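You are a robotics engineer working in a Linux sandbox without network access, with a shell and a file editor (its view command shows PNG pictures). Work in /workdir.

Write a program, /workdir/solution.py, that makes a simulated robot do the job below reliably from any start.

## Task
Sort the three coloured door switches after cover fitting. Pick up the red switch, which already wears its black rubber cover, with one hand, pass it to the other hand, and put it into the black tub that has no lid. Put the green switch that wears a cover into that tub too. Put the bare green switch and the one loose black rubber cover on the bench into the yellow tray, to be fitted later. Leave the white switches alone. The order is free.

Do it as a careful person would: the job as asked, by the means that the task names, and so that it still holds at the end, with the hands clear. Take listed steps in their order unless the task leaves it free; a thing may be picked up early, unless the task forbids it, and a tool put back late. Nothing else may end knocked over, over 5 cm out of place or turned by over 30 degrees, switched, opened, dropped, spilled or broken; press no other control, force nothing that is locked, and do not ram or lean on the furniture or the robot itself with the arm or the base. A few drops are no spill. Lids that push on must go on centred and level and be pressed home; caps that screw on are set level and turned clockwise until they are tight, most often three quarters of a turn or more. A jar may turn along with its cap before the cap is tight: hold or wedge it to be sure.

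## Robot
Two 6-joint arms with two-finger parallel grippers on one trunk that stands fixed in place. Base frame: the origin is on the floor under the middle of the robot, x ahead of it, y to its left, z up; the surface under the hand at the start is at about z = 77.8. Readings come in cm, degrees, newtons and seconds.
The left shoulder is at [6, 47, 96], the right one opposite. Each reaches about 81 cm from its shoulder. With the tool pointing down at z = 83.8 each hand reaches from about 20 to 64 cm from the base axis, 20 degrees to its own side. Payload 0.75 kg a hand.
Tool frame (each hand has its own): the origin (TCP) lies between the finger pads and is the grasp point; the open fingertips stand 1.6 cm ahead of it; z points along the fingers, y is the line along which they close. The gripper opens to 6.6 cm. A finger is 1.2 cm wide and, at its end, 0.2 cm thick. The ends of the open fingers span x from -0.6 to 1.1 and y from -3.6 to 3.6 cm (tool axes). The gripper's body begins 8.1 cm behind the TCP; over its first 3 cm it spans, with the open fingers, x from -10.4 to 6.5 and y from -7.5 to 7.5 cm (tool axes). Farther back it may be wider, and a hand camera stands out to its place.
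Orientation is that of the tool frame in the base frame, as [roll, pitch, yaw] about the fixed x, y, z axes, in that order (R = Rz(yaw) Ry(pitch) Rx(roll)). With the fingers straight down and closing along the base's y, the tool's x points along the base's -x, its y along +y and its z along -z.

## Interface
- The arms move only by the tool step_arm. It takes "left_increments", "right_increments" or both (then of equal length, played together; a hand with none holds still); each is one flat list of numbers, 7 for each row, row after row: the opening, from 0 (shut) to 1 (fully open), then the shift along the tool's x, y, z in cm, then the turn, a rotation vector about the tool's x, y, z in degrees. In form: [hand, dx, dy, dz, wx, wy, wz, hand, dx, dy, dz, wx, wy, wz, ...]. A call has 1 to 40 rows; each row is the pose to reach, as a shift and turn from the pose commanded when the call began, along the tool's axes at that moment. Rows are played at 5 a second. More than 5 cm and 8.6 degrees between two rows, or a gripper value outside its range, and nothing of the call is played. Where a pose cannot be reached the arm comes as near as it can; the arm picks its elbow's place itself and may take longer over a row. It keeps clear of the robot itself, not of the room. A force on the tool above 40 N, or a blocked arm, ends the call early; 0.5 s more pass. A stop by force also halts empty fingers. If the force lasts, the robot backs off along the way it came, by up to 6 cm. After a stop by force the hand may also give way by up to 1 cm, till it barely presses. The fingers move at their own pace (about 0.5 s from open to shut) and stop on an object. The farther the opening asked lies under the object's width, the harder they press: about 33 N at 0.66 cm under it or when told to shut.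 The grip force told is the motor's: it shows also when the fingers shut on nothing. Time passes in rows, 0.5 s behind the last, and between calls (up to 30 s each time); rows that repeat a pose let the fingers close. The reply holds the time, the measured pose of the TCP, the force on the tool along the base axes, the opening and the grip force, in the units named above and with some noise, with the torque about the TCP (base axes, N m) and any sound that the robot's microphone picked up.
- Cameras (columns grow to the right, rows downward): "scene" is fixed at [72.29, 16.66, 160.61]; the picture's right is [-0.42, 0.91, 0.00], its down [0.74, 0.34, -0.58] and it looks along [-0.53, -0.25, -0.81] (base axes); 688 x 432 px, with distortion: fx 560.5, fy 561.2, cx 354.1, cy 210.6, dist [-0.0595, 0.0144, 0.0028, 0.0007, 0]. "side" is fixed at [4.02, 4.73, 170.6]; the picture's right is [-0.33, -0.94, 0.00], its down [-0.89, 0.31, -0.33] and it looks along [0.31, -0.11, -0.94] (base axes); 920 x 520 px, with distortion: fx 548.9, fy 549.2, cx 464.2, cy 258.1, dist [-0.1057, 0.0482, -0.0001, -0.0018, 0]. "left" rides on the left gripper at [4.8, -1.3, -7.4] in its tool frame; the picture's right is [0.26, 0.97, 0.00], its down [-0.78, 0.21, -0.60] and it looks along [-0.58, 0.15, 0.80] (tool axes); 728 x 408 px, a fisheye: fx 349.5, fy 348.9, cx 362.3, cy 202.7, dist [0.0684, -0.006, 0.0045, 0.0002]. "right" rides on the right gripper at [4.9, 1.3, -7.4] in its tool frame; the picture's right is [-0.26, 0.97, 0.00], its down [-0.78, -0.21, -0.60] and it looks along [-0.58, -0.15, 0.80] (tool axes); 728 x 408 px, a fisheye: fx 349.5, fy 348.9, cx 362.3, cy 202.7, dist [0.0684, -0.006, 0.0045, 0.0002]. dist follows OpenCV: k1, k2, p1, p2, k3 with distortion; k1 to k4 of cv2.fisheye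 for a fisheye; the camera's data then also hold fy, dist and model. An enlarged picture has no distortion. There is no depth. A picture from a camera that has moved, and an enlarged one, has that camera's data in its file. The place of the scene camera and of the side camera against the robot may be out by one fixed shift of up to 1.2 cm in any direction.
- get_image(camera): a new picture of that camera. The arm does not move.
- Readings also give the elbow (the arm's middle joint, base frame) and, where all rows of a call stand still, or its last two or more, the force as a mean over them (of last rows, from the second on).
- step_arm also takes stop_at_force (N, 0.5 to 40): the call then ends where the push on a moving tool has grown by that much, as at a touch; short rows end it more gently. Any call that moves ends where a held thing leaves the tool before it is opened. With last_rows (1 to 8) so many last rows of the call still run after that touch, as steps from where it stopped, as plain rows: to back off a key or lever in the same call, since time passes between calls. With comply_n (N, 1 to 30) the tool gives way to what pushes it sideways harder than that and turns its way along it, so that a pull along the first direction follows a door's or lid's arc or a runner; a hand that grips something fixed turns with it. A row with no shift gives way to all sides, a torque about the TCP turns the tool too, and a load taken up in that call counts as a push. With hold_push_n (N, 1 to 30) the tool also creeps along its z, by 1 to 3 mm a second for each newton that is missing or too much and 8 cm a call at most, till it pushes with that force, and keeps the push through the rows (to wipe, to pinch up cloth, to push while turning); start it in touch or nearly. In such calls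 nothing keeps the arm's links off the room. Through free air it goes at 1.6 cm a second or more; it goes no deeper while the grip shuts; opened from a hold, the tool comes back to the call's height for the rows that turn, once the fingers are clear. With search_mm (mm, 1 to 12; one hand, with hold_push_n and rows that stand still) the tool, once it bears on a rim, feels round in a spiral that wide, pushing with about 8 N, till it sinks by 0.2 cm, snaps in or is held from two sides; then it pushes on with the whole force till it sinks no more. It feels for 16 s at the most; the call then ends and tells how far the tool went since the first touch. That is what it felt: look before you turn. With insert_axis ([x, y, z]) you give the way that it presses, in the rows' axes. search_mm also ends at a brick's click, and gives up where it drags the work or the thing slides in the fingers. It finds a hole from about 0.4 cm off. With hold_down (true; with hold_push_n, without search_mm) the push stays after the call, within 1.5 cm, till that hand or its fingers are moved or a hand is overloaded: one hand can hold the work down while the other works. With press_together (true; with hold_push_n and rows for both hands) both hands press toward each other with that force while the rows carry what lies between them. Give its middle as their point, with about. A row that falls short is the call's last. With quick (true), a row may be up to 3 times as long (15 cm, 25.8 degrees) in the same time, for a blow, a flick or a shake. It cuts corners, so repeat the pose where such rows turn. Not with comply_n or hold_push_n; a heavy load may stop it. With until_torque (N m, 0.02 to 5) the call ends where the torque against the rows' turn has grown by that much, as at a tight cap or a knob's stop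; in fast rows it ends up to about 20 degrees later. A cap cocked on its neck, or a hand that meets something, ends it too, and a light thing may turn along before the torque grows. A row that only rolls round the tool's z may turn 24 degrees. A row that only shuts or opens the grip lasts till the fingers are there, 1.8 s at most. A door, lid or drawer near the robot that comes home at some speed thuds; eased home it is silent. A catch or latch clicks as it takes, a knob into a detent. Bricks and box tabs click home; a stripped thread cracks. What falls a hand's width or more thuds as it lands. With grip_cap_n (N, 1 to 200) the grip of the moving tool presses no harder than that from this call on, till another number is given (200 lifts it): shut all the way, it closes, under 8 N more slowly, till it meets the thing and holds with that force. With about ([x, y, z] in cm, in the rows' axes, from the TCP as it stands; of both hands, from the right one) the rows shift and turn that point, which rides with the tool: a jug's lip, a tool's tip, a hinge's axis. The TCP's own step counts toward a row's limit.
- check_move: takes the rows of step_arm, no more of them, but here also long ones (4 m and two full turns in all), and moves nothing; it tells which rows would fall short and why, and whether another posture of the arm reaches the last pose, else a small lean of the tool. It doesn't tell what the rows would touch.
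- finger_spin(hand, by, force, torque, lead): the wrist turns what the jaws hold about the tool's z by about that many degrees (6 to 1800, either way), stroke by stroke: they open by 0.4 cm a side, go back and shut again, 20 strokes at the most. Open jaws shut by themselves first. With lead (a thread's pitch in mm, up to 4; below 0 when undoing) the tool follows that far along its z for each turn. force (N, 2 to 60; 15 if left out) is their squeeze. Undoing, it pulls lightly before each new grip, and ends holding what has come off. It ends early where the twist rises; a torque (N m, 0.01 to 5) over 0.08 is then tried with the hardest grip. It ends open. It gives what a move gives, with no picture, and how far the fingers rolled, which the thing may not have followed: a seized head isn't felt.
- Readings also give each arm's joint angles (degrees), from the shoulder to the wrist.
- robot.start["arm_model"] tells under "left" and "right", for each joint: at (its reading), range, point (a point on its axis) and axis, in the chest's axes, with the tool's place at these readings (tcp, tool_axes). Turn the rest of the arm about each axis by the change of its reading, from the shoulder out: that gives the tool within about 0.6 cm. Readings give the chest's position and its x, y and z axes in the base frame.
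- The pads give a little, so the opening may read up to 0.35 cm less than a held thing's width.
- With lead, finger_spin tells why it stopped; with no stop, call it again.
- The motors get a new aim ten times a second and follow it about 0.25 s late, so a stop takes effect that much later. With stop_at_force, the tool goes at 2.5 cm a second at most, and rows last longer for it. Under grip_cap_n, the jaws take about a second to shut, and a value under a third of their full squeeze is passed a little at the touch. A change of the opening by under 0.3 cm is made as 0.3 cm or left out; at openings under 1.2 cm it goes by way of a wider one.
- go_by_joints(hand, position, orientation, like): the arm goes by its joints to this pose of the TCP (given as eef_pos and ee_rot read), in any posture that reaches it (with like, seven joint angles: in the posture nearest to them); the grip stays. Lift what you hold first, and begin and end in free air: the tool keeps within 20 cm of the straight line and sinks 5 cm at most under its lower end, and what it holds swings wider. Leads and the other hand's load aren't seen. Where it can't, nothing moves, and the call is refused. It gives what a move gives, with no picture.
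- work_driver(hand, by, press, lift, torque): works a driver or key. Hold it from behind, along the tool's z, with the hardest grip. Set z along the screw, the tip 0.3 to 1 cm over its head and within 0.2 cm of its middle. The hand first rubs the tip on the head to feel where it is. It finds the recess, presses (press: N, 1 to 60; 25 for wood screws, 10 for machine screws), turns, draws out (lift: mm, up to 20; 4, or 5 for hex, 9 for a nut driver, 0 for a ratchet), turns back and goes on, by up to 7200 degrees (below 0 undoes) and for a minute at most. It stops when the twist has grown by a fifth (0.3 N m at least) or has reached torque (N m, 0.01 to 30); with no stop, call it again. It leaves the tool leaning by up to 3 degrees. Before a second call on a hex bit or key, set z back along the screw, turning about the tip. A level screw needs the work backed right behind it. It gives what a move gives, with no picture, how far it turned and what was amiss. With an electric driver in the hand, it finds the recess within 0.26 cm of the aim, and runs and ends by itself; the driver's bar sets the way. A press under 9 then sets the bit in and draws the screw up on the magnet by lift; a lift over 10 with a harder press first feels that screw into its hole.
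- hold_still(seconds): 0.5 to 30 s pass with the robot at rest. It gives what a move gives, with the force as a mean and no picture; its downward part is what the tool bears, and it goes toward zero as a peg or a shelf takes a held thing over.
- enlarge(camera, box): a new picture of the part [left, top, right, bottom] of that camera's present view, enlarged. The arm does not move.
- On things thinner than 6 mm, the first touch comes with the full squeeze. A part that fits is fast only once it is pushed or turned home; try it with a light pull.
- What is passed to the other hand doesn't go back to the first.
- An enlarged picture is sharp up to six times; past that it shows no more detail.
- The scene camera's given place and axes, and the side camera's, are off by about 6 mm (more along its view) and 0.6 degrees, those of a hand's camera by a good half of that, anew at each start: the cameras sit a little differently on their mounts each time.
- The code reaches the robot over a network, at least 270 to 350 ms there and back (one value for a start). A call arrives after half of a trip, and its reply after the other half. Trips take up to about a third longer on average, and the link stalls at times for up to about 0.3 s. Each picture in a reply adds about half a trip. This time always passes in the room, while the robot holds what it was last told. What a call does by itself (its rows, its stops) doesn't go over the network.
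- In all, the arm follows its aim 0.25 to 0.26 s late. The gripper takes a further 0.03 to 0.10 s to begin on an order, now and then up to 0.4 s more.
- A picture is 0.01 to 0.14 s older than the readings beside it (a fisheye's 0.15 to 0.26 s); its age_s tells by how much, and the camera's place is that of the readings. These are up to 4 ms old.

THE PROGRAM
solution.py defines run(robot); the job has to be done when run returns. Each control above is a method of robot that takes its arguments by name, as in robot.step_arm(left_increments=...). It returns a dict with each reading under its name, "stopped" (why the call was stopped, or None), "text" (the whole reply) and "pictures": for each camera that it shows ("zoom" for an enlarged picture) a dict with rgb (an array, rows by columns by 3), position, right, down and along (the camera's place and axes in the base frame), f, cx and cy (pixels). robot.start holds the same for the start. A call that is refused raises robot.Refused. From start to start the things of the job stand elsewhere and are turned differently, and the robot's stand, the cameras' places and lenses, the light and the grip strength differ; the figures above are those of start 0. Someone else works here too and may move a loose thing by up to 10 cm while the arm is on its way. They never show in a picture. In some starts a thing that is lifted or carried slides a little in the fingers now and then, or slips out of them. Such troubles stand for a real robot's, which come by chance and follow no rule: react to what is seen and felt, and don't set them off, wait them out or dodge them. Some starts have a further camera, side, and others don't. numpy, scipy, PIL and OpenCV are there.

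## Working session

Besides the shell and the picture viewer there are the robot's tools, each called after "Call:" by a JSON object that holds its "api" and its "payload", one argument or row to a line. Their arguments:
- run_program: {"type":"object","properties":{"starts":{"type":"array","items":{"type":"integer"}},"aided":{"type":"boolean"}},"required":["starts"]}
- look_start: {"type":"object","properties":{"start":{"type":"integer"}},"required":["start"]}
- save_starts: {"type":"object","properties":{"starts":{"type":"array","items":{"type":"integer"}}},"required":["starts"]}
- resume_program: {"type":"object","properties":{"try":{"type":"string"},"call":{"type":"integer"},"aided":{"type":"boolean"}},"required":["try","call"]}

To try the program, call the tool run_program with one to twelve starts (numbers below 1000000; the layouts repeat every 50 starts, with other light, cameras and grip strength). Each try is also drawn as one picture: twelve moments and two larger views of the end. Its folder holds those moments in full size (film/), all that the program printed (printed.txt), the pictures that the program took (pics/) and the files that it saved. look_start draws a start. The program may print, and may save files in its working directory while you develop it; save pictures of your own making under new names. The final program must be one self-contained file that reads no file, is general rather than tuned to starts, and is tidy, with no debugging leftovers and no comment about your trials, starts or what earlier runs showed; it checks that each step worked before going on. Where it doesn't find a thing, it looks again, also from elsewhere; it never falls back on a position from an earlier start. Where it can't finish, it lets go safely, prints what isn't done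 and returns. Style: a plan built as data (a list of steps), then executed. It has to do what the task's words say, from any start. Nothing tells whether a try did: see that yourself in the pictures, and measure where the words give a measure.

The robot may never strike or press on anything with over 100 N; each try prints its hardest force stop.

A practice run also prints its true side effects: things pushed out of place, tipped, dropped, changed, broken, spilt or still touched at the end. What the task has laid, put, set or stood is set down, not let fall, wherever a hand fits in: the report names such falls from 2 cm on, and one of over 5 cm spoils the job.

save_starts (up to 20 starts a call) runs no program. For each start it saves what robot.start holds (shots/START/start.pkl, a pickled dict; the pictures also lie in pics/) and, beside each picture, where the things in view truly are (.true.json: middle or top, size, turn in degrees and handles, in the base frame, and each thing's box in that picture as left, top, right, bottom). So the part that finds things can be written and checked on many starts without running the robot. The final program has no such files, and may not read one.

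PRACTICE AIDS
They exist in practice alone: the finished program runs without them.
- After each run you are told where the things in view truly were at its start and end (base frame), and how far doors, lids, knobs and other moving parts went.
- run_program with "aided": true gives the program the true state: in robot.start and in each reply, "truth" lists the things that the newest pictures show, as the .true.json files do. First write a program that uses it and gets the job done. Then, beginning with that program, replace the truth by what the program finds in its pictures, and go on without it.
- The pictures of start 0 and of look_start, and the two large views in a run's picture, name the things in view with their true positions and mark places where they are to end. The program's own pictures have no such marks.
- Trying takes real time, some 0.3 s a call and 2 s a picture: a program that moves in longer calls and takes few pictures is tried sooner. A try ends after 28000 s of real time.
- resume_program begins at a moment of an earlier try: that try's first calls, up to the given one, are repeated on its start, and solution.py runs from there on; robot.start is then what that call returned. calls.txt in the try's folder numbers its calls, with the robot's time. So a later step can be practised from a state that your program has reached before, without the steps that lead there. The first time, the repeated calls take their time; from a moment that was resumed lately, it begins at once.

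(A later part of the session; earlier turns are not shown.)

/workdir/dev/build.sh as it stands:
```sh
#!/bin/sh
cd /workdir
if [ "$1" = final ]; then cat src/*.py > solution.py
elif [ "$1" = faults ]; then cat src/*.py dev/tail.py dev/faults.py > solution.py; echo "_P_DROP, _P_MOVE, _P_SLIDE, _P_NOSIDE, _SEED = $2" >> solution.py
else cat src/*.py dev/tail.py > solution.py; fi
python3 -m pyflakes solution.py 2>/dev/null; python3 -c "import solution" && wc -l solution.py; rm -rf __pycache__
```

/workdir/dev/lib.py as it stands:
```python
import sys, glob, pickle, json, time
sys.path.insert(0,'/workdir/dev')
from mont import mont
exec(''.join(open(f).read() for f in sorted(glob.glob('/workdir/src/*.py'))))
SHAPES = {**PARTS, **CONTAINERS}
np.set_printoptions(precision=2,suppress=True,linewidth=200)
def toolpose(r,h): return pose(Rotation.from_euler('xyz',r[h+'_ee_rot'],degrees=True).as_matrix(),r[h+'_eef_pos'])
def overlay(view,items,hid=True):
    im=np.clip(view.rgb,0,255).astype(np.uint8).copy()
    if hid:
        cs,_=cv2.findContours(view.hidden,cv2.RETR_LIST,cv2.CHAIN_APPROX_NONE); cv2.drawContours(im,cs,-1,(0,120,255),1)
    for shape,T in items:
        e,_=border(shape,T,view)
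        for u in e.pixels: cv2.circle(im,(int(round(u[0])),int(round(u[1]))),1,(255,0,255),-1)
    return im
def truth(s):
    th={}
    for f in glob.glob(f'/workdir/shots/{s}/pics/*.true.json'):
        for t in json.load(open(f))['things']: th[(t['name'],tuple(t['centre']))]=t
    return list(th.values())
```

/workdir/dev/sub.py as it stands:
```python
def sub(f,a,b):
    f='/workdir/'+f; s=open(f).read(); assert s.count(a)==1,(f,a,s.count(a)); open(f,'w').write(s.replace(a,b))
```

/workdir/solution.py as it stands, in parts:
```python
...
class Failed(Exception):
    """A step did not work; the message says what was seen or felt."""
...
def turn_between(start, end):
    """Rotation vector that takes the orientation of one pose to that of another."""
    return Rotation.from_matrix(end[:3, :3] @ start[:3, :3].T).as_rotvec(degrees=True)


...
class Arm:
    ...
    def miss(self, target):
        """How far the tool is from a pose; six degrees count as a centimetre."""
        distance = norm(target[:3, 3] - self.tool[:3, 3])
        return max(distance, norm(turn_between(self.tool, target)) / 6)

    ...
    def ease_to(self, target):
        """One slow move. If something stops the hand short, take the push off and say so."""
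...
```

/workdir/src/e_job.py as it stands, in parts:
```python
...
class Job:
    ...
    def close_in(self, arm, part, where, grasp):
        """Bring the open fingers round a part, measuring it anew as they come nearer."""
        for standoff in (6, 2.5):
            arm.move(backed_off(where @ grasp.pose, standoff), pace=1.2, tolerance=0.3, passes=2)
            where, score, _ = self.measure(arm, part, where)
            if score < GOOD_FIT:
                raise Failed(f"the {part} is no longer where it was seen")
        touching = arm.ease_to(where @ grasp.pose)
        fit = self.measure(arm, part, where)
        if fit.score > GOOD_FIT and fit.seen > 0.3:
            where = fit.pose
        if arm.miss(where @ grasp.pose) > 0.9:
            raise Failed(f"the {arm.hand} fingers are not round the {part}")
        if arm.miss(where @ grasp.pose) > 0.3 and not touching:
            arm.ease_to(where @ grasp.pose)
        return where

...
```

```bash
cd /workdir && cat src/c_robot.py; ls runs | tail -5; cat dev/t25.py
```

```text
# ---------------------------------------------------------------- arms and cameras

JOINT_LIMITS = np.array([(-120, 140), (-98, 66), (24, 155), (-140, 140), (6, 123), (-173, 173)]).T
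JOINT_PLAY = np.array([0.5, 1.9, 0.9, 0.5, 0.5, 0.5])  # what friction swallows at a reversal
TRAVEL_Z = BENCH_Z + 9.0  # a hand and its load cross the bench above this, clear of every rim
GRIP_FORCE = 18
Load = namedtuple("Load", "part pose width")  # the pose is in the tool frame


class Chain:
    """Kinematics of one arm, from the model that the robot reports."""

    def __init__(self, start, hand):
        model = start["arm_model"][hand]
        chest = pose(np.transpose(start["chest axes"]), start["chest position"])
        self.used = np.ptp(model["range"], axis=1) > 0
        self.rest = np.array(model["at"])[self.used]
        self.points = place(chest, model["point"])[self.used]
        self.axes = np.array([unit(chest[:3, :3] @ a) for a in np.array(model["axis"])[self.used]])
        axes = Rotation.from_matrix(np.transpose(model["tool_axes"])).as_matrix()
        self.tool = chest @ pose(axes, model["tcp"])
        self.shoulder, elbow, wrist = self.points[[1, 2, 4]]
        self.wrist = place(inv(self.tool), wrist)
        self.span = 0.995 * (norm(elbow - self.shoulder) + norm(wrist - elbow))

    def forward(self, joints):
        """The tool's pose, and the point and axis of each joint."""
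        link, points, axes = np.eye(4), [], []
        spins = turn(self.axes * (joints - self.rest)[:, None])
        for point, axis, spin in zip(self.points, self.axes, spins):
            points.append(place(link, point))
            axes.append(link[:3, :3] @ axis)
            link = link @ pose(spin, point - spin @ point)
        return link @ self.tool, np.array(points), np.array(axes)

    def approach(self, target, joints):
        """The joints nearest to the given ones that reach a pose, and by how much they miss it."""
        for _ in range(25):
            tool, points, axes = self.forward(joints)
            error = np.r_[target[:3, 3] - tool[:3, 3], 20 * np.radians(turn_between(tool, target))]
            if norm(error) < 0.005:
                break
            slopes = np.hstack([np.cross(axes, tool[:3, 3] - points), 20 * axes])
            step = np.degrees(np.linalg.solve(slopes @ slopes.T + np.eye(6) / 50, slopes @ error))
            joints = joints + step * min(1, 20 / np.abs(step).max())
        return joints, norm(error)

    def within_span(self, target):
        return norm(place(target, self.wrist) - self.shoulder) < self.span

    def solve(self, target):
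        """Joints for a pose with the elbow up and the wrist unflipped, or None."""
        if not self.within_span(target):
            return None
        tool, _, axes = self.forward(self.rest)
        seed = self.rest + np.eye(6)[5] * (turn_between(tool, target) @ axes[5])
        joints, miss = self.approach(target, seed)
        joints = (joints + 180) % 360 - 180
        within = np.array_equal(joints, np.clip(joints, *JOINT_LIMITS))
        return joints if within and miss < 0.05 else None

    def strain(self, *targets):
        """Cost of working near a limit or with the arm stretched; infinite if out of reach."""
        worst = 0
        for target in targets:
            joints = self.solve(target)
            if joints is None:
                return np.inf
            worst = max(worst, 4 * ramp(np.abs(JOINT_LIMITS - joints).min(), 24, 0) ** 2,
                        8 * ramp(joints[2], 66, 38) ** 2)
        return worst


class Arm:
    """One arm with its gripper. Moves make up for the joints' friction and check where they end."""

    def __init__(self, robot, hand):
        self.robot, self.hand, self.chain = robot, hand, Chain(robot.start, hand)
        self.opening, self.load, self.slack = FULL_OPENING, None, np.zeros(6)
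        self.read(robot.start)
        side = np.sign(self.chain.shoulder[1])
        self.parking = pose(FINGERS_DOWN, (30, 34 * side, BENCH_Z + 28))

    def read(self, reply):
        axes = Rotation.from_euler("xyz", reply[f"{self.hand}_ee_rot"], degrees=True).as_matrix()
        self.tool = pose(axes, reply[f"{self.hand}_eef_pos"])
        self.angles = np.array(reply[f"{self.hand}_joint angles"])[self.chain.used]
        self.width = reply[f"{self.hand}_gripper_width"]

    def joints(self):
        return self.chain.approach(self.tool, self.angles)[0]

    def solids(self):
        """Convex solids that together enclose the arm."""
        _, points, _ = self.chain.forward(self.angles)
        links = [np.vstack([end + box(*[(-5, 5)] * 3) for end in points[list(ends)]])
                 for ends in ((1, 2), (2, 4), (4, 5))]
        return links + [place(self.tool, piece) for piece in finger_pieces(self.width) + [PALM]]

    def raised(self, tool):
        """The pose lifted until the hand and its load are at travel height."""
        points = Gripper.at(self.opening if self.load is None else self.load.width).corners
        if self.load:
            points = np.vstack([points, place(self.load.pose, PARTS[self.load.part].corners)])
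        return shifted(tool, Z * max(TRAVEL_Z - place(tool, points)[:, 2].min(), 0))

    def send(self, rows):
        value = self.opening / FULL_OPENING
        flat = [round(float(number), 4) for row in rows for number in (value, *row)]
        reply = self.robot.step_arm(**{f"{self.hand}_increments": flat}, grip_cap_n=GRIP_FORCE)
        self.read(reply)
        return reply["stopped"]

    def lost_load(self):
        return self.load is not None and self.width < 0.45 * self.load.width

    def set_opening(self, opening):
        """Open to a width, or with 0 shut the fingers, and wait till they rest."""
        self.opening, before = min(opening, FULL_OPENING), np.inf
        for _ in range(4):
            if min(abs(self.width - before), abs(self.width - self.opening)) < 0.1:
                return
            before = self.width
            self.send([np.zeros(6)] * 3)

    def release(self):
        width, self.load = self.load.width, None
        self.set_opening(width + RELEASE_ROOM)

    def joint_path(self, target, pace):
        """Rows of joints that carry the TCP along a straight line, easing in and out."""
        start, goal = self.joints(), self.chain.solve(target)
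        if goal is None:
            raise Failed(f"the {self.hand} hand cannot reach {target[:3, 3].round(1)}")
        line = target[:3, 3] - self.tool[:3, 3]
        blend = [self.chain.forward(start + (goal - start) * s)[0] for s in np.linspace(0, 1, 9)]
        swing = 8 * max(norm(turn_between(a, b)) for a, b in zip(blend, blend[1:]))
        count = int(1.5 * max(norm(line) / pace, swing / 4.5)) + 2
        path = []
        for time in np.linspace(0, 1, count + 1)[1:]:
            share = time * time * (3 - 2 * time)
            joints = start + (goal - start) * share
            way = pose(self.chain.forward(joints)[0][:3, :3], self.tool[:3, 3] + line * share)
            path.append(self.chain.approach(way, joints)[0])
        return path + path[-1:]

    def follow(self, path):
        """Play rows of joints, each led by the slack that its joint has to take up."""
        start = self.joints()
        slacks = [self.slack]
        for step in np.diff([start] + path, axis=0):
            slacks.append(np.clip(slacks[-1] + 15 * step, -JOINT_PLAY / 2, JOINT_PLAY / 2))
        aims = np.array([start] + path) + slacks
        origin = inv(self.chain.forward(aims[0])[0])
        steps = [origin @ self.chain.forward(aim)[0] for aim in aims[1:]]
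        stopped = self.send([np.r_[step[:3, 3], turn_between(np.eye(4), step)] for step in steps])
        now = self.joints()
        row = np.argmin(norm(aims - slacks - now, axis=1)) if stopped else -1
        stuck = np.clip(aims[row] - now, -JOINT_PLAY / 2, JOINT_PLAY / 2)
        self.slack = np.where(np.abs(now - start) > 0.3, slacks[row], stuck)
        if self.lost_load():
            raise Failed(f"the {self.load.part} has left the {self.hand} hand")
        if stopped:
            raise Failed(f"the {self.hand} arm was stopped: {stopped}")

    def miss(self, target):
        """How far the tool is from a pose; six degrees count as a centimetre."""
        distance = norm(target[:3, 3] - self.tool[:3, 3])
        return max(distance, norm(turn_between(self.tool, target)) / 6)

    def move(self, target, pace=2.8, tolerance=0.7, passes=3):
        for _ in range(passes):
            if self.miss(target) < tolerance:
                return
            path = self.joint_path(target, pace)
            for first in range(0, len(path), 34):
                self.follow(path[first:first + 34])
            if self.miss(target) > 2.5:
                raise Failed(f"the {self.hand} hand ends {self.miss(target):.1f} cm off its aim")

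    def ease_to(self, target):
        """One slow move. If something stops the hand short, take the push off and say so."""
        way = unit(target[:3, 3] - self.tool[:3, 3])
        self.follow(self.joint_path(target, 0.6))
        short = (target[:3, 3] - self.tool[:3, 3]) @ way
        if short > 0.28:
            self.send([np.r_[-short * way @ self.tool[:3, :3], 0, 0, 0]] * 2)
        return short > 0.28

    def rise(self):
        """Go up to travel height, drawing in toward the shoulder if straight up is out of reach."""
        above = self.raised(self.tool)
        inward = unit((self.chain.shoulder - self.tool[:3, 3]) * (1, 1, 0))
        ways = (shifted(above, distance * inward) for distance in (0, 1, 2, 4, 7))
        self.move(next((way for way in ways if self.chain.solve(way) is not None), above),
                  pace=1.8, tolerance=1.0)

    def withdraw(self):
        """Rise from wherever the hand is, forgetting a load that is gone."""
        self.send([np.zeros(6)])
        if self.lost_load():
            self.load = None
        self.rise()

    def travel(self, target, bend=None):
        """Rise, cross the bench (by way of a bend, if given) and come down to the target."""
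        self.rise()
        if bend is not None:
            self.move(self.raised(pose(self.tool[:3, :3], bend)), tolerance=1.5)
        self.move(self.raised(target), tolerance=1.0)
        self.move(target, pace=1.8)

    def park(self):
        if self.miss(self.parking) > 2:
            self.travel(self.parking)


class Camera:
    """A fixed camera. Its views mask the arms."""

    def __init__(self, robot, name, arms):
        self.robot, self.name, self.arms = robot, name, arms
        self.gains = white_balance(robot.start["pictures"][name])
        self.lens = View(robot.start["pictures"][name], self.gains)

    def develop(self, picture):
        view = View(picture, self.gains)
        view.hide([solid for arm in self.arms for solid in arm.solids()])
        return view

    def view(self):
        return self.develop(self.robot.get_image(camera=self.name)["pictures"][self.name])

    def close_view(self, point, radius=5.0):
        """An enlarged view round a point."""
        size = np.array(self.lens.hidden.shape[::-1])
        half = int(np.clip(radius * self.lens.scale(point), 30, size.min() / 2))
        middle = np.clip(self.lens.project(point), half, size - half).astype(int)
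        corners = [int(value) for value in (*(middle - half), *(middle + half))]
        view = self.develop(self.robot.enlarge(camera=self.name, box=corners)["pictures"]["zoom"])
        return view.shrunk(min(1.0, 70 / view.scale(point)))


class HandCamera(Camera):
    """The camera on a hand. Its place on the mount is found from how it sees the fingers."""

    def __init__(self, robot, arm, other):
        super().__init__(robot, arm.hand, [other])
        self.arm = arm
        self.told_mount = self.mount = inv(arm.tool) @ self.lens.pose
        self.finger_sights = [(copy.copy(self.lens), arm.width)]

    def calibrate(self):
        picture = self.robot.get_image(camera=self.name)["pictures"][self.name]
        self.finger_sights.append((View(picture, self.gains), self.arm.width))
        for view, _ in self.finger_sights:
            view.pose = self.told_mount
        fingers, support = calibrate_on_fingers(self.finger_sights)
        self.mount = inv(fingers) @ self.told_mount
        return support

    def develop(self, picture):
        self.arm.tool = camera_pose(picture) @ inv(self.told_mount)
        view = View(picture, self.gains)
        view.pose = self.arm.tool @ self.mount
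        view.hide([place(self.arm.tool, along_edges(piece, 0.5))
                   for piece in finger_pieces(self.arm.width)])
        return view

    def close_view(self, point, radius=5.0):
        self.lens.pose = self.arm.tool @ self.mount
        return super().close_view(point, radius)
023_start75517
023_start76621
023_start77726
023_start78834
023_start79939
import sys; sys.path.insert(0,'/workdir/dev')
from lib import *
from PIL import Image
D='runs/023_start72248/pics/'
def pic(n):
    j=json.load(open(D+n+'.json')); j['rgb']=np.asarray(Image.open(D+n+'.png').convert('RGB')); return j
st=pickle.load(open('shots/0/start.pkl','rb'))
told=inv(toolpose(st,'left'))@camera_pose(st['pictures']['left'])
g=white_balance(pic('000_left'))
second=sorted(glob.glob(D+'*_left.png'))[1].split('/')[-1][:-4]
best=None
for w in (2.45,2.5,2.55,2.6,2.65):
    sights=[(View(pic('000_left'),g),6.59),(View(pic(second),g),w)]
    for v,_ in sights: v.pose=told
    f,sup=calibrate_on_fingers(sights)
    if best is None or sup>best[0]: best=(sup,f,w)
mount=inv(best[1])@told; print('calib',best[0],best[2],mount[:3,3]-told[:3,3])
def dev(n,w=3.25):
    p=pic(n); T=camera_pose(p)@inv(told); v=View(p,g); v.pose=T@mount
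    v.hide([place(T,along_edges(x,.5)) for x in finger_pieces(w)]); return v,T
sh=PARTS['red switch']; ims=[]
grasp=grasp_along(BODY_GRIPS[1],Z,-X)
for seq in (('175','177','180','182'),('189','191','193','195')):
    v,T=dev(seq[2]+'_zoom')
    cands=[backed_off(T,-2.5)@inv(grasp_along(BODY_GRIPS[1],s*Z,-X).pose) for s in (1,-1)]
    k=int(np.argmax([measure_again(sh,c,v.shrunk(min(1,70/v.scale(c[:3,3])))).score for c in cands]))
    w=cands[k]; grasp=grasp_along(BODY_GRIPS[1],(1,-1)[k]*Z,-X)
    for n in seq:
        v,T=dev(n+'_zoom'); v=v.shrunk(min(1,70/v.scale(w[:3,3]))); fit=measure_again(sh,w,v,4 if n==seq[0] else 1.5)
        rel=inv(T)@fit.pose@grasp.pose
        print(n,'%.2f %.2f'%(fit.score,fit.seen),place(fit.pose,sh.centre),'turned',turn_between(w,fit.pose),'| aim in tool frame',rel[:3,3],turn_between(np.eye(4),rel)); w=fit.pose; ims.append(overlay(v,[(sh,w)]))
out=Image.new('RGB',(4*450,900))
for i,im in enumerate(ims): out.paste(Image.fromarray(im).resize((450,450)),(450*(i%4),450*(i//4)))
out.save('view/a.png')
```

```bash
cd /workdir && cat src/d_planning.py; grep -n "def measure_again" -A28 src/b_vision.py; grep -n "^def refine" -A60 src/b_vision.py
```

```text
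# ---------------------------------------------------------------- choosing poses for the hands

PAD_X = 0.3  # the middle line of the finger pads, along the tool's x
BITE = 0.9  # how far the fingertips reach past a grip point
TIP_CLEARANCE = 0.15  # between the fingertips and the surface under a part
LOOK_DISTANCE = 12
Grasp = namedtuple("Grasp", "grip pose opening")  # the pose is the tool's, in the part's frame


def cheapest(options, further_costs):
    """The best of (cost, option) pairs and its whole cost; None if there is no possible one.

    further_costs(option) yields more costs, which are worked out only while the option can win.
    """
    best, least = None, np.inf
    for cost, option in sorted(options, key=lambda pair: pair[0]):
        if cost >= least:
            break
        for cost in itertools.accumulate(further_costs(option), initial=cost):
            if cost >= least:
                break
        else:
            best, least = option, cost
    return best, least


def crowding(gap, wanted):
    return np.inf if gap < 0.2 else 6 * ramp(gap, wanted, 0) ** 2


def looking_at(point, axes, distance=LOOK_DISTANCE):
    """Tool pose from which the hand camera sees a point in the clear, ahead of the fingers."""
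    return pose(axes, point - axes @ (-0.2 * distance, 0, distance))


def leaning_hands(tilts, yaws):
    """(tilt, tool axes) for fingers that point down or lean in one of eight directions."""
    for tilt, yaw in itertools.product(tilts, yaws):
        for heading in range(0, 360, 45) if tilt else [0]:
            yield tilt, turn(turn(Z * heading) @ X * tilt) @ turn(Z * yaw) @ FINGERS_DOWN


def plan_look(arm, point, distance):
    options = [(tilt / 15 + norm(turn_between(arm.tool, pose(axes))) / 180,
                looking_at(point, axes, distance))
               for tilt, axes in leaning_hands((0, 15, 30, 40), range(0, 360, 90))]
    return cheapest(options, lambda tool: [arm.chain.strain(arm.raised(tool))])[0]


def grasp_along(grip, across, along, room=JAW_ROOMS[0]):
    axes = np.column_stack([np.cross(across, along), across, along])
    origin = grip.point - axes @ (PAD_X, 0, FINGERTIP[2] - BITE)
    return Grasp(grip, pose(axes, origin), grip.width + room)


def awkwardness(shape, grasp):
    """Cost of fingers that meet the part off the grip, may hit it coming in, or hide it."""
    _, point, axis, width = grasp.grip
    wider = shape.surface[np.abs((shape.surface - point) @ axis) > width / 2 + 0.15]
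    closed = Gripper.at(width).gap(grasp.pose, wider)
    opened = Gripper.at(grasp.opening).gap(grasp.pose, shape.surface)
    hidden = ramp(place(inv(grasp.pose), shape.centre)[0], 0, -1.5)
    return 5 * max(0.3 - closed, 0) + crowding(opened, 1.0) + hidden


def repeats(grasp, failed):
    """How many of the failed grasps are like this one."""
    return sum(norm(turn_between(grasp.pose, other.pose)) < 12 for other in failed)


def resting_down(shape, where):
    """The way down in a lying part's own frame: its nearest resting side's, if that is near."""
    down = where[:3, :3].T @ -Z
    nearest = min(shape.downs, key=lambda side: angle(side, down))
    return unit(nearest) if angle(nearest, down) < 12 else down


def grasps_from_above(shape, where, names):
    """(cost, grasp) pairs for a lying part, with the fingertips just clear of the surface."""
    down = resting_down(shape, where)
    floor = (shape.corners @ down).max()
    leans = (0, 12, -12, 24, -24, 35, -35)
    for grip, side, lean, room in itertools.product(shape.grips, (1, -1), leans, JAW_ROOMS):
        across = side * grip.axis
        if grip.name in names and abs(across @ down) < 0.6:
            along = turn(across * lean) @ unit(down - across * (across @ down))
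            grasp = grasp_along(grip, across, along, room)
            tips = place(grasp.pose, Gripper.at(grasp.opening).corners)
            lift = max((tips @ down).max() - floor + TIP_CLEARANCE, 0) / (along @ down)
            if lift < BITE + 0.25:
                cost = names[grip.name] + (angle(along, down) / 20) ** 2 + lift
                yield cost, grasp._replace(pose=backed_off(grasp.pose, lift))


def plan_grasp(arm, shape, where, names, obstacles, failed):
    """Best grasp of a lying part among the named grips (name: cost), unlike those that failed."""
    def further_costs(grasp):
        tool, hand = where @ grasp.pose, Gripper.at(grasp.opening)
        way = [tool, backed_off(tool, 3), backed_off(tool, 6), shifted(tool, 3 * Z)]
        look = looking_at(place(where, shape.centre), tool[:3, :3])
        yield repeats(grasp, failed) + norm(turn_between(arm.tool, tool)) / 300
        yield awkwardness(shape, grasp)
        yield crowding(min(hand.gap(step, obstacles) for step in way), 1.6)
        yield arm.chain.strain(tool, shifted(arm.raised(tool), Z), look)

    return cheapest(grasps_from_above(shape, where, names), further_costs)


def plan_set_down(arm, spots, walls, neighbours):
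    """Tool pose that lays the load on one of the (cost, floor point) spots, as flat as can be."""
    shape, hand = PARTS[arm.load.part], Gripper.at(arm.load.width + RELEASE_ROOM)
    corners, centre = place(arm.load.pose, shape.corners), place(arm.load.pose, shape.centre)
    body = place(arm.load.pose, shape.surface[::12])
    wall_tree, neighbour_tree = cKDTree(walls[:, :2]), cKDTree(neighbours[:, :2])
    options = []
    for tilt, axes in leaning_hands((0, 12, 24, 34), range(0, 360, 30)):
        offset = axes @ centre
        offset[2] = (np.vstack([corners, hand.corners]) @ axes[2]).min()
        drop = centre @ axes[2] - offset[2]
        cost = 1.5 * drop + (tilt / 30) ** 2 + norm(turn_between(arm.tool, pose(axes))) / 200
        options += [(cost + extra, pose(axes, spot - offset)) for extra, spot in spots]

    def further_costs(tool):
        yield 0 if arm.chain.within_span(shifted(tool, 9 * Z)) else np.inf
        outline = place(tool, body)[:, :2]
        yield crowding(wall_tree.query(outline)[0].min(), 3.0)
        yield 5 * ramp(neighbour_tree.query(outline)[0].min(), 1.5, 0) ** 2
        yield 5 * ramp(hand.gap(tool, neighbours), 1.5, 0) ** 2
        yield 2.5 * crowding(min(hand.gap(shifted(tool, z * Z), walls) for z in (0, 3)), 2.8)
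        yield arm.chain.strain(tool, shifted(tool, 9 * Z))

    return cheapest(options, further_costs)


def spots_inside(container, where, empty):
    """Floor points of a container; the first part is best laid off the middle, to leave room."""
    length, width = container.half - 4
    return [(empty * max(3 - abs(x), 0), place(where, (x, y, container.floor)))
            for x in np.linspace(-length, length, 7) for y in np.linspace(-width, width, 5)]


def plan_meeting(giver, taker, spots, obstacles, failed):
    """Where the giver holds its load out, and the taker's grasp: the hands meet in a V."""
    load, shape = giver.load, PARTS[giver.load.part]
    holding, giver_hand = inv(load.pose), Gripper.at(load.width + RELEASE_ROOM)
    in_the_way = place(holding, giver_hand.surface())
    grasps = []
    for grip, side, roll in itertools.product(BODY_GRIPS, (1, -1), range(0, 360, 15)):
        grasp = grasp_along(grip, side * grip.axis, turn(grip.axis * roll) @ Y)
        along, spread = grasp.pose[:3, 2], angle(grasp.pose[:3, 2], holding[:3, 2])
        if 70 < spread < 125:
            hand = Gripper.at(grasp.opening)
            boot_first = 4 * max(along[1], 0)
            cost = (awkwardness(shape, grasp) + crowding(hand.gap(grasp.pose, in_the_way), 1.2)
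                    + boot_first + abs(spread - 90) / 30 + repeats(grasp, failed))
            grasps.append((cost, grasp))
    sideways = unit(giver.chain.shoulder - taker.chain.shoulder)
    options = []
    for cost, grasp in sorted(grasps, key=lambda pair: pair[0])[:4]:
        giving, taking = holding[:3, 2], grasp.pose[:3, 2]
        vee = [unit(giving + taking), unit(taking - giving)]
        level = Rotation.align_vectors([-Z, sideways], vee)[0].as_matrix()
        for heading, lean in itertools.product((0, 20, -20), (0, 12, -12)):
            axes = turn(Z * heading) @ turn(X * lean) @ level
            for extra, spot in spots:
                part = giver.raised(pose(axes, spot - axes @ shape.centre) @ holding) @ load.pose
                options.append((cost + extra + (abs(heading) + abs(lean)) / 40, (part, grasp)))

    def further_costs(option):
        part, grasp = option
        giving, taking = part @ holding, part @ grasp.pose
        yield crowding(min(giver_hand.gap(giving, obstacles),
                           Gripper.at(FULL_OPENING).gap(taking, obstacles)), 2.5)
        yield giver.chain.strain(giving, backed_off(giving, 7))
        yield taker.chain.strain(taking, looking_at(part[:3, 3], taking[:3, :3]))

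    return cheapest(options, further_costs)


def plan_bend(start, end, container, where):
    """A point to go by so that a load does not pass over a container; None if there is no need."""
    def cost(bend):
        way = np.vstack([np.linspace(start, bend, 12), np.linspace(bend, end, 12)])
        return (norm(bend - start) + norm(end - bend)
                + 4 * max(container.depth_inside(where, way).max() + 5, 0))

    corners = place(where, box(*[(-half - 5, half + 5) for half in container.half], [0]))
    bends = [np.array([x, y, start[2]]) for x, y, _ in corners if x > min(start[0], end[0]) - 1]
    best = min([start] + bends, key=cost)
    return best if cost(best) < cost(start) - 1 else None
311:def measure_again(shape, expected, view, reach=1.5):
312-    """Fit a part whose pose is roughly known."""
313-    _, guess = slide_to_match(shape, expected, coarse(view, expected[:3, 3]), reach)
314-    doubt = (4, 4, 4, 0.7, 0.7, 0.7)
315-    return max((refine(shape, start, view, doubt) for start in (expected, guess)), key=merit)
316-
317-
318-def sits_on_switch(cover, view):
319-    """Whether a switch's body, of any colour, shows at a cover that does not lie flat."""
320-    if angle(cover[:3, 1], Z) < 15:
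321-        return False
322-    switch, _ = draw(PARTS["red switch"].pieces, cover, view)
323-    alone, _ = draw(PARTS["loose cover"].pieces, cover, view)
324-    in_front, beside = (switch == COLOURED) & (alone > 0), (switch == COLOURED) & (alone == 0)
325-    if in_front.sum() > beside.sum():
326-        return view.likeness("black")[in_front].mean() < 0.7
327-    if not beside.any():
328-        return True
329-    ring = widened(switch, int(2 * view.scale(cover[:3, 3])) + 1) & (switch == 0)
330-    tint = np.median(view.rgb[beside], axis=0) - np.median(view.rgb[ring], axis=0)
331-    return norm(tint) > 0.2 * view.level
332-
333-
334-def recognise(part, spot, view):
335-    """Pose of this very part at a spot, or None.
336-
337-    The outlines of a bare switch and of a loose cover also fit one half of a covered switch each,
338-    and the cover's fits any black corner; such matches are turned down.
339-    """
206:def refine(shape, expected, view, doubt, reach=0.35):
207-    where, scale = expected, view.scale(place(expected, shape.centre))
208-    for share in (1, 1, 0.8, 0.6, 0.5, 0.4, 0.3, 0.25, 0.2, 0.2):
209-        edge, _ = border(shape, where, view)
210-        if len(edge.points) < 12:
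211-            break
212-        equations = edge_equations(edge, shape.colour, where, shape.centre, view,
213-                                   max(reach * share * scale, 2.5))
214-        where = solve_nudge([equations], where, expected, shape.centre, doubt)
215-    return rate(shape, where, view)
216-
217-
218-def rate(shape, where, view):
219-    """Score from 0 to 1 for how well the picture bears a pose out, and the share that is seen."""
220-    edge, labels = border(shape, where, view)
221-    scale = view.scale(place(where, shape.centre))
222-    slack = max(0.01 * shape.size * scale, 1.5)
223-    within, beyond = (edge.pixels + side * 2 * slack * edge.normals for side in (-1, 1))
224-    black = view.likeness("black")
225-    on_black = np.minimum(view.sample(black, within), view.sample(black, beyond)) > 0.8
226-    offsets, strength = find_edges(edge, shape.colour, view, 2.5 * slack)
227-    sharp = (np.abs(offsets) < slack) & (strength > 0.3)
228-    in_sight = np.maximum(*(view.sample(view.hidden, p, 1) for p in (edge.pixels, beyond))) == 0
229-    telling = in_sight & (sharp | ~(on_black & (edge.cues == 2)))
230-    if telling.sum() < 12:
231-        return Fit(where, 0.0, 0.0)
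232-    score, visible = sharp[telling].mean(), view.hidden == 0
233-    if shape.colour != "black":
234-        near = widened(labels, int(scale * 1.5) + 1) & visible
235-        drawn, shown = labels[near] == COLOURED, view.likeness(shape.colour)[near]
236-        score *= np.minimum(drawn, shown).sum() / max(np.maximum(drawn, shown).sum(), 1)
237-    if not isinstance(shape, Container):
238-        showing = labels * visible
239-        wrong = (1 - black)[showing == BLACK].sum() + black[showing == METAL].sum()
240-        score *= 1 - wrong / max(np.count_nonzero(showing), 1)
241-    length = sum(len(loop) for _, loop in draw(shape.pieces, where, view)[1])
242-    return Fit(where, score, telling.sum() / (length if len(shape.pieces) == 1 else len(telling)))
243-
244-
245-def slide_to_match(shape, where, view, reach):
246-    """Shift a pose across the line of sight to where its painted areas agree best."""
247-    centre = place(where, shape.centre)
248-    scale, pixel = view.scale(centre), view.project(centre)
249-    labels, _ = draw(shape.pieces, where, view)
250-    size, play = 2 * int(0.7 * shape.size * scale) + 1, int(reach * scale)
251-    x, y = np.round(pixel).astype(int)
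252-
253-    def window(image, side):
254-        shift = np.float32([[1, 0, side // 2 - x], [0, 1, side // 2 - y]])
255-        return cv2.warpAffine(image, shift, (side, side), flags=cv2.INTER_NEAREST)
256-
257-    labels = window(labels, size)
258-    halo = widened(labels, 7)
259-    stencils = {"black": (labels == BLACK) - 0.7 * (halo & (labels == 0))}
260-    if shape.colour != "black":
261-        stencils[shape.colour] = 2.0 * (labels == COLOURED) - (halo & (labels != COLOURED))
262-    agreement = 0
263-    for material, stencil in stencils.items():
264-        votes, stencil = window(view.votes(material), size + 2 * play), stencil.astype(np.float32)
265-        agreement += cv2.matchTemplate(votes, np.maximum(stencil, 0), cv2.TM_CCORR)
266-        agreement += cv2.matchTemplate(np.maximum(votes, 0), np.minimum(stencil, 0), cv2.TM_CCORR)
```

```bash
cd /workdir && cp -r src src_run023 && cd /workdir && python - <<'E'
import sys; sys.path.insert(0,'dev')
from sub import sub
sub('src/e_job.py','''        if arm.miss(where @ grasp.pose) > 0.9:
            raise Failed(f"the {arm.hand} fingers are not round the {part}")
        if arm.miss(where @ grasp.pose) > 0.3 and not touching:
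            arm.ease_to(where @ grasp.pose)
''','''        aim = where @ grasp.pose
        if norm(aim[:3, 3] - arm.tool[:3, 3]) > 0.9 or norm(turn_between(arm.tool, aim)) > 12:
            raise Failed(f"the {arm.hand} fingers are not round the {part}")
        if arm.miss(aim) > 0.3 and not touching:
            arm.ease_to(aim)
''')
E
sh dev/build.sh final; diff solution.py dev/final_candidate.py; ls runs/023_start72248 runs/023_start72248/film; cat runs/023_start72248/printed.txt; ls dev
```

```text
1536 solution.py
1320,1321c1320
<         aim = where @ grasp.pose
<         if norm(aim[:3, 3] - arm.tool[:3, 3]) > 0.9 or norm(turn_between(arm.tool, aim)) > 12:
---
>         if arm.miss(where @ grasp.pose) > 0.9:
1323,1324c1322,1323
<         if arm.miss(aim) > 0.3 and not touching:
<             arm.ease_to(aim)
---
>         if arm.miss(where @ grasp.pose) > 0.3 and not touching:
>             arm.ease_to(where @ grasp.pose)
runs/023_start72248:
calls.txt
film
film.png
pics
printed.txt
solution.py

runs/023_start72248/film:
00_0s.png
01_42s.png
02_78s.png
03_115s.png
04_162s.png
05_209s.png
06_236s.png
07_351s.png
08_415s.png
09_444s.png
10_446s.png
11_450s.png
hand_over red switch: the left fingers are not round the red switch
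hand_over red switch: the left fingers are not round the red switch
All four parts are sorted.
base.py
build.sh
faults.py
final_candidate.py
fitdims.py
fitfinger.py
lag.py
lib.py
mont.py
refit.py
show.py
slack.py
sub.py
summ.py
t1.py
t10.py
t11.py
t12.pkl
t12.py
t13.py
t14.py
t15.py
t16.py
t17.py
t18.py
t19.py
t2.py
t20.py
t21.py
t22.pkl
t22.py
t23.py
t24.py
t25.py
t3.py
t4.py
t5.py
t6.py
t7.py
t8.py
t9.py
tail.py
```

Call:
{"api": "run_program", "payload": {
  "starts": [72248]
}}

```text
start 72248: the program ran to its end; ended at 364 s after 187 calls; force stops 0; side effects: none; picture: runs/024_start72248/film.png
truly, at the start (base frame, cm): red master switch middle [36.1, -23.4, 78.9], turned -90.0 degrees; upper black tub middle [45.5, -4.1, 81.1], turned -90.0 degrees; green master switch middle [45.1, -21.4, 78.9], turned -90.0 degrees; green master switch middle [31.2, 5.6, 78.6], turned -90.0 degrees; yellow rework tray middle [42.0, 28.3, 80.2], turned 141.0 degrees; rubber cover middle [30.0, -4.4, 78.6], turned -90.0 degrees; cover's boot middle [33.4, -22.0, 78.9], slid to 0.0 (shut 0.0, open 0.4); rubber cover middle [34.4, -23.4, 78.9], turned -90.0 degrees; cover's boot middle [42.4, -20.0, 78.9], slid to 0.0 (shut 0.0, open 0.4); rubber cover middle [43.4, -21.4, 78.9], turned -90.0 degrees; switch plunger middle [29.3, 7.0, 78.7], slid to 0.0 (shut 0.0, open 0.8); cover's boot middle [30.0, -3.0, 79.6], slid to 0.0 (shut 0.0, open 0.4); bare door switch middle [58.3, -32.1, 78.8], turned 70.0 degrees; bare door switch middle [59.9, -33.8, 80.8], turned 90.0 degrees; switch plunger middle [56.5, -37.6, 78.9], slid to 0.0 (shut 0.0, open 0.8); bare door switch middle [61.2, -29.7, 78.8], turned -75.0 degrees
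truly, at the end (base frame, cm): red master switch middle [46.6, -1.8, 80.6], turned -50.0 degrees; upper black tub middle [45.3, -4.2, 81.1], turned -90.0 degrees; green master switch middle [42.6, -3.9, 79.2], turned -92.0 degrees; green master switch middle [44.9, 25.9, 79.1], turned -55.0 degrees; yellow rework tray middle [42.3, 28.0, 80.2], turned 142.0 degrees; rubber cover middle [39.8, 29.7, 79.0], turned -117.0 degrees; cover's boot middle [40.4, 30.9, 80.1], slid to 0.0 (shut 0.0, open 0.4); switch plunger middle [42.5, 25.9, 79.3], slid to 0.0 (shut 0.0, open 0.8); bare door switch middle [55.4, -41.9, 79.8], turned -52.0 degrees; switch plunger middle [56.5, -37.6, 78.9], slid to 0.0 (shut 0.0, open 0.8); bare door switch middle [58.7, -36.8, 78.8], turned 75.0 degrees; bare door switch middle [59.9, -33.8, 80.8], turned 90.0 degrees; bare door switch middle [57.5, -40.2, 78.8], turned 169.0 degrees; bare door switch middle [58.3, -32.1, 78.8], turned 70.0 degrees; bare door switch middle [59.2, -38.1, 80.2], turned -103.0 degrees; bare door switch middle [61.0, -38.0, 81.3], turned 101.0 degrees
truly, parts that move: cover's boot slides from 0 (shut) to 4 (open) mm: 0 at the start, 0 to 0.3 on the way, 0 at the end; switch plunger slides from 0 (shut) to 8 (open) mm: 0 at the start, 0 to 0.1 on the way, 0 at the end
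All four parts are sorted.
```

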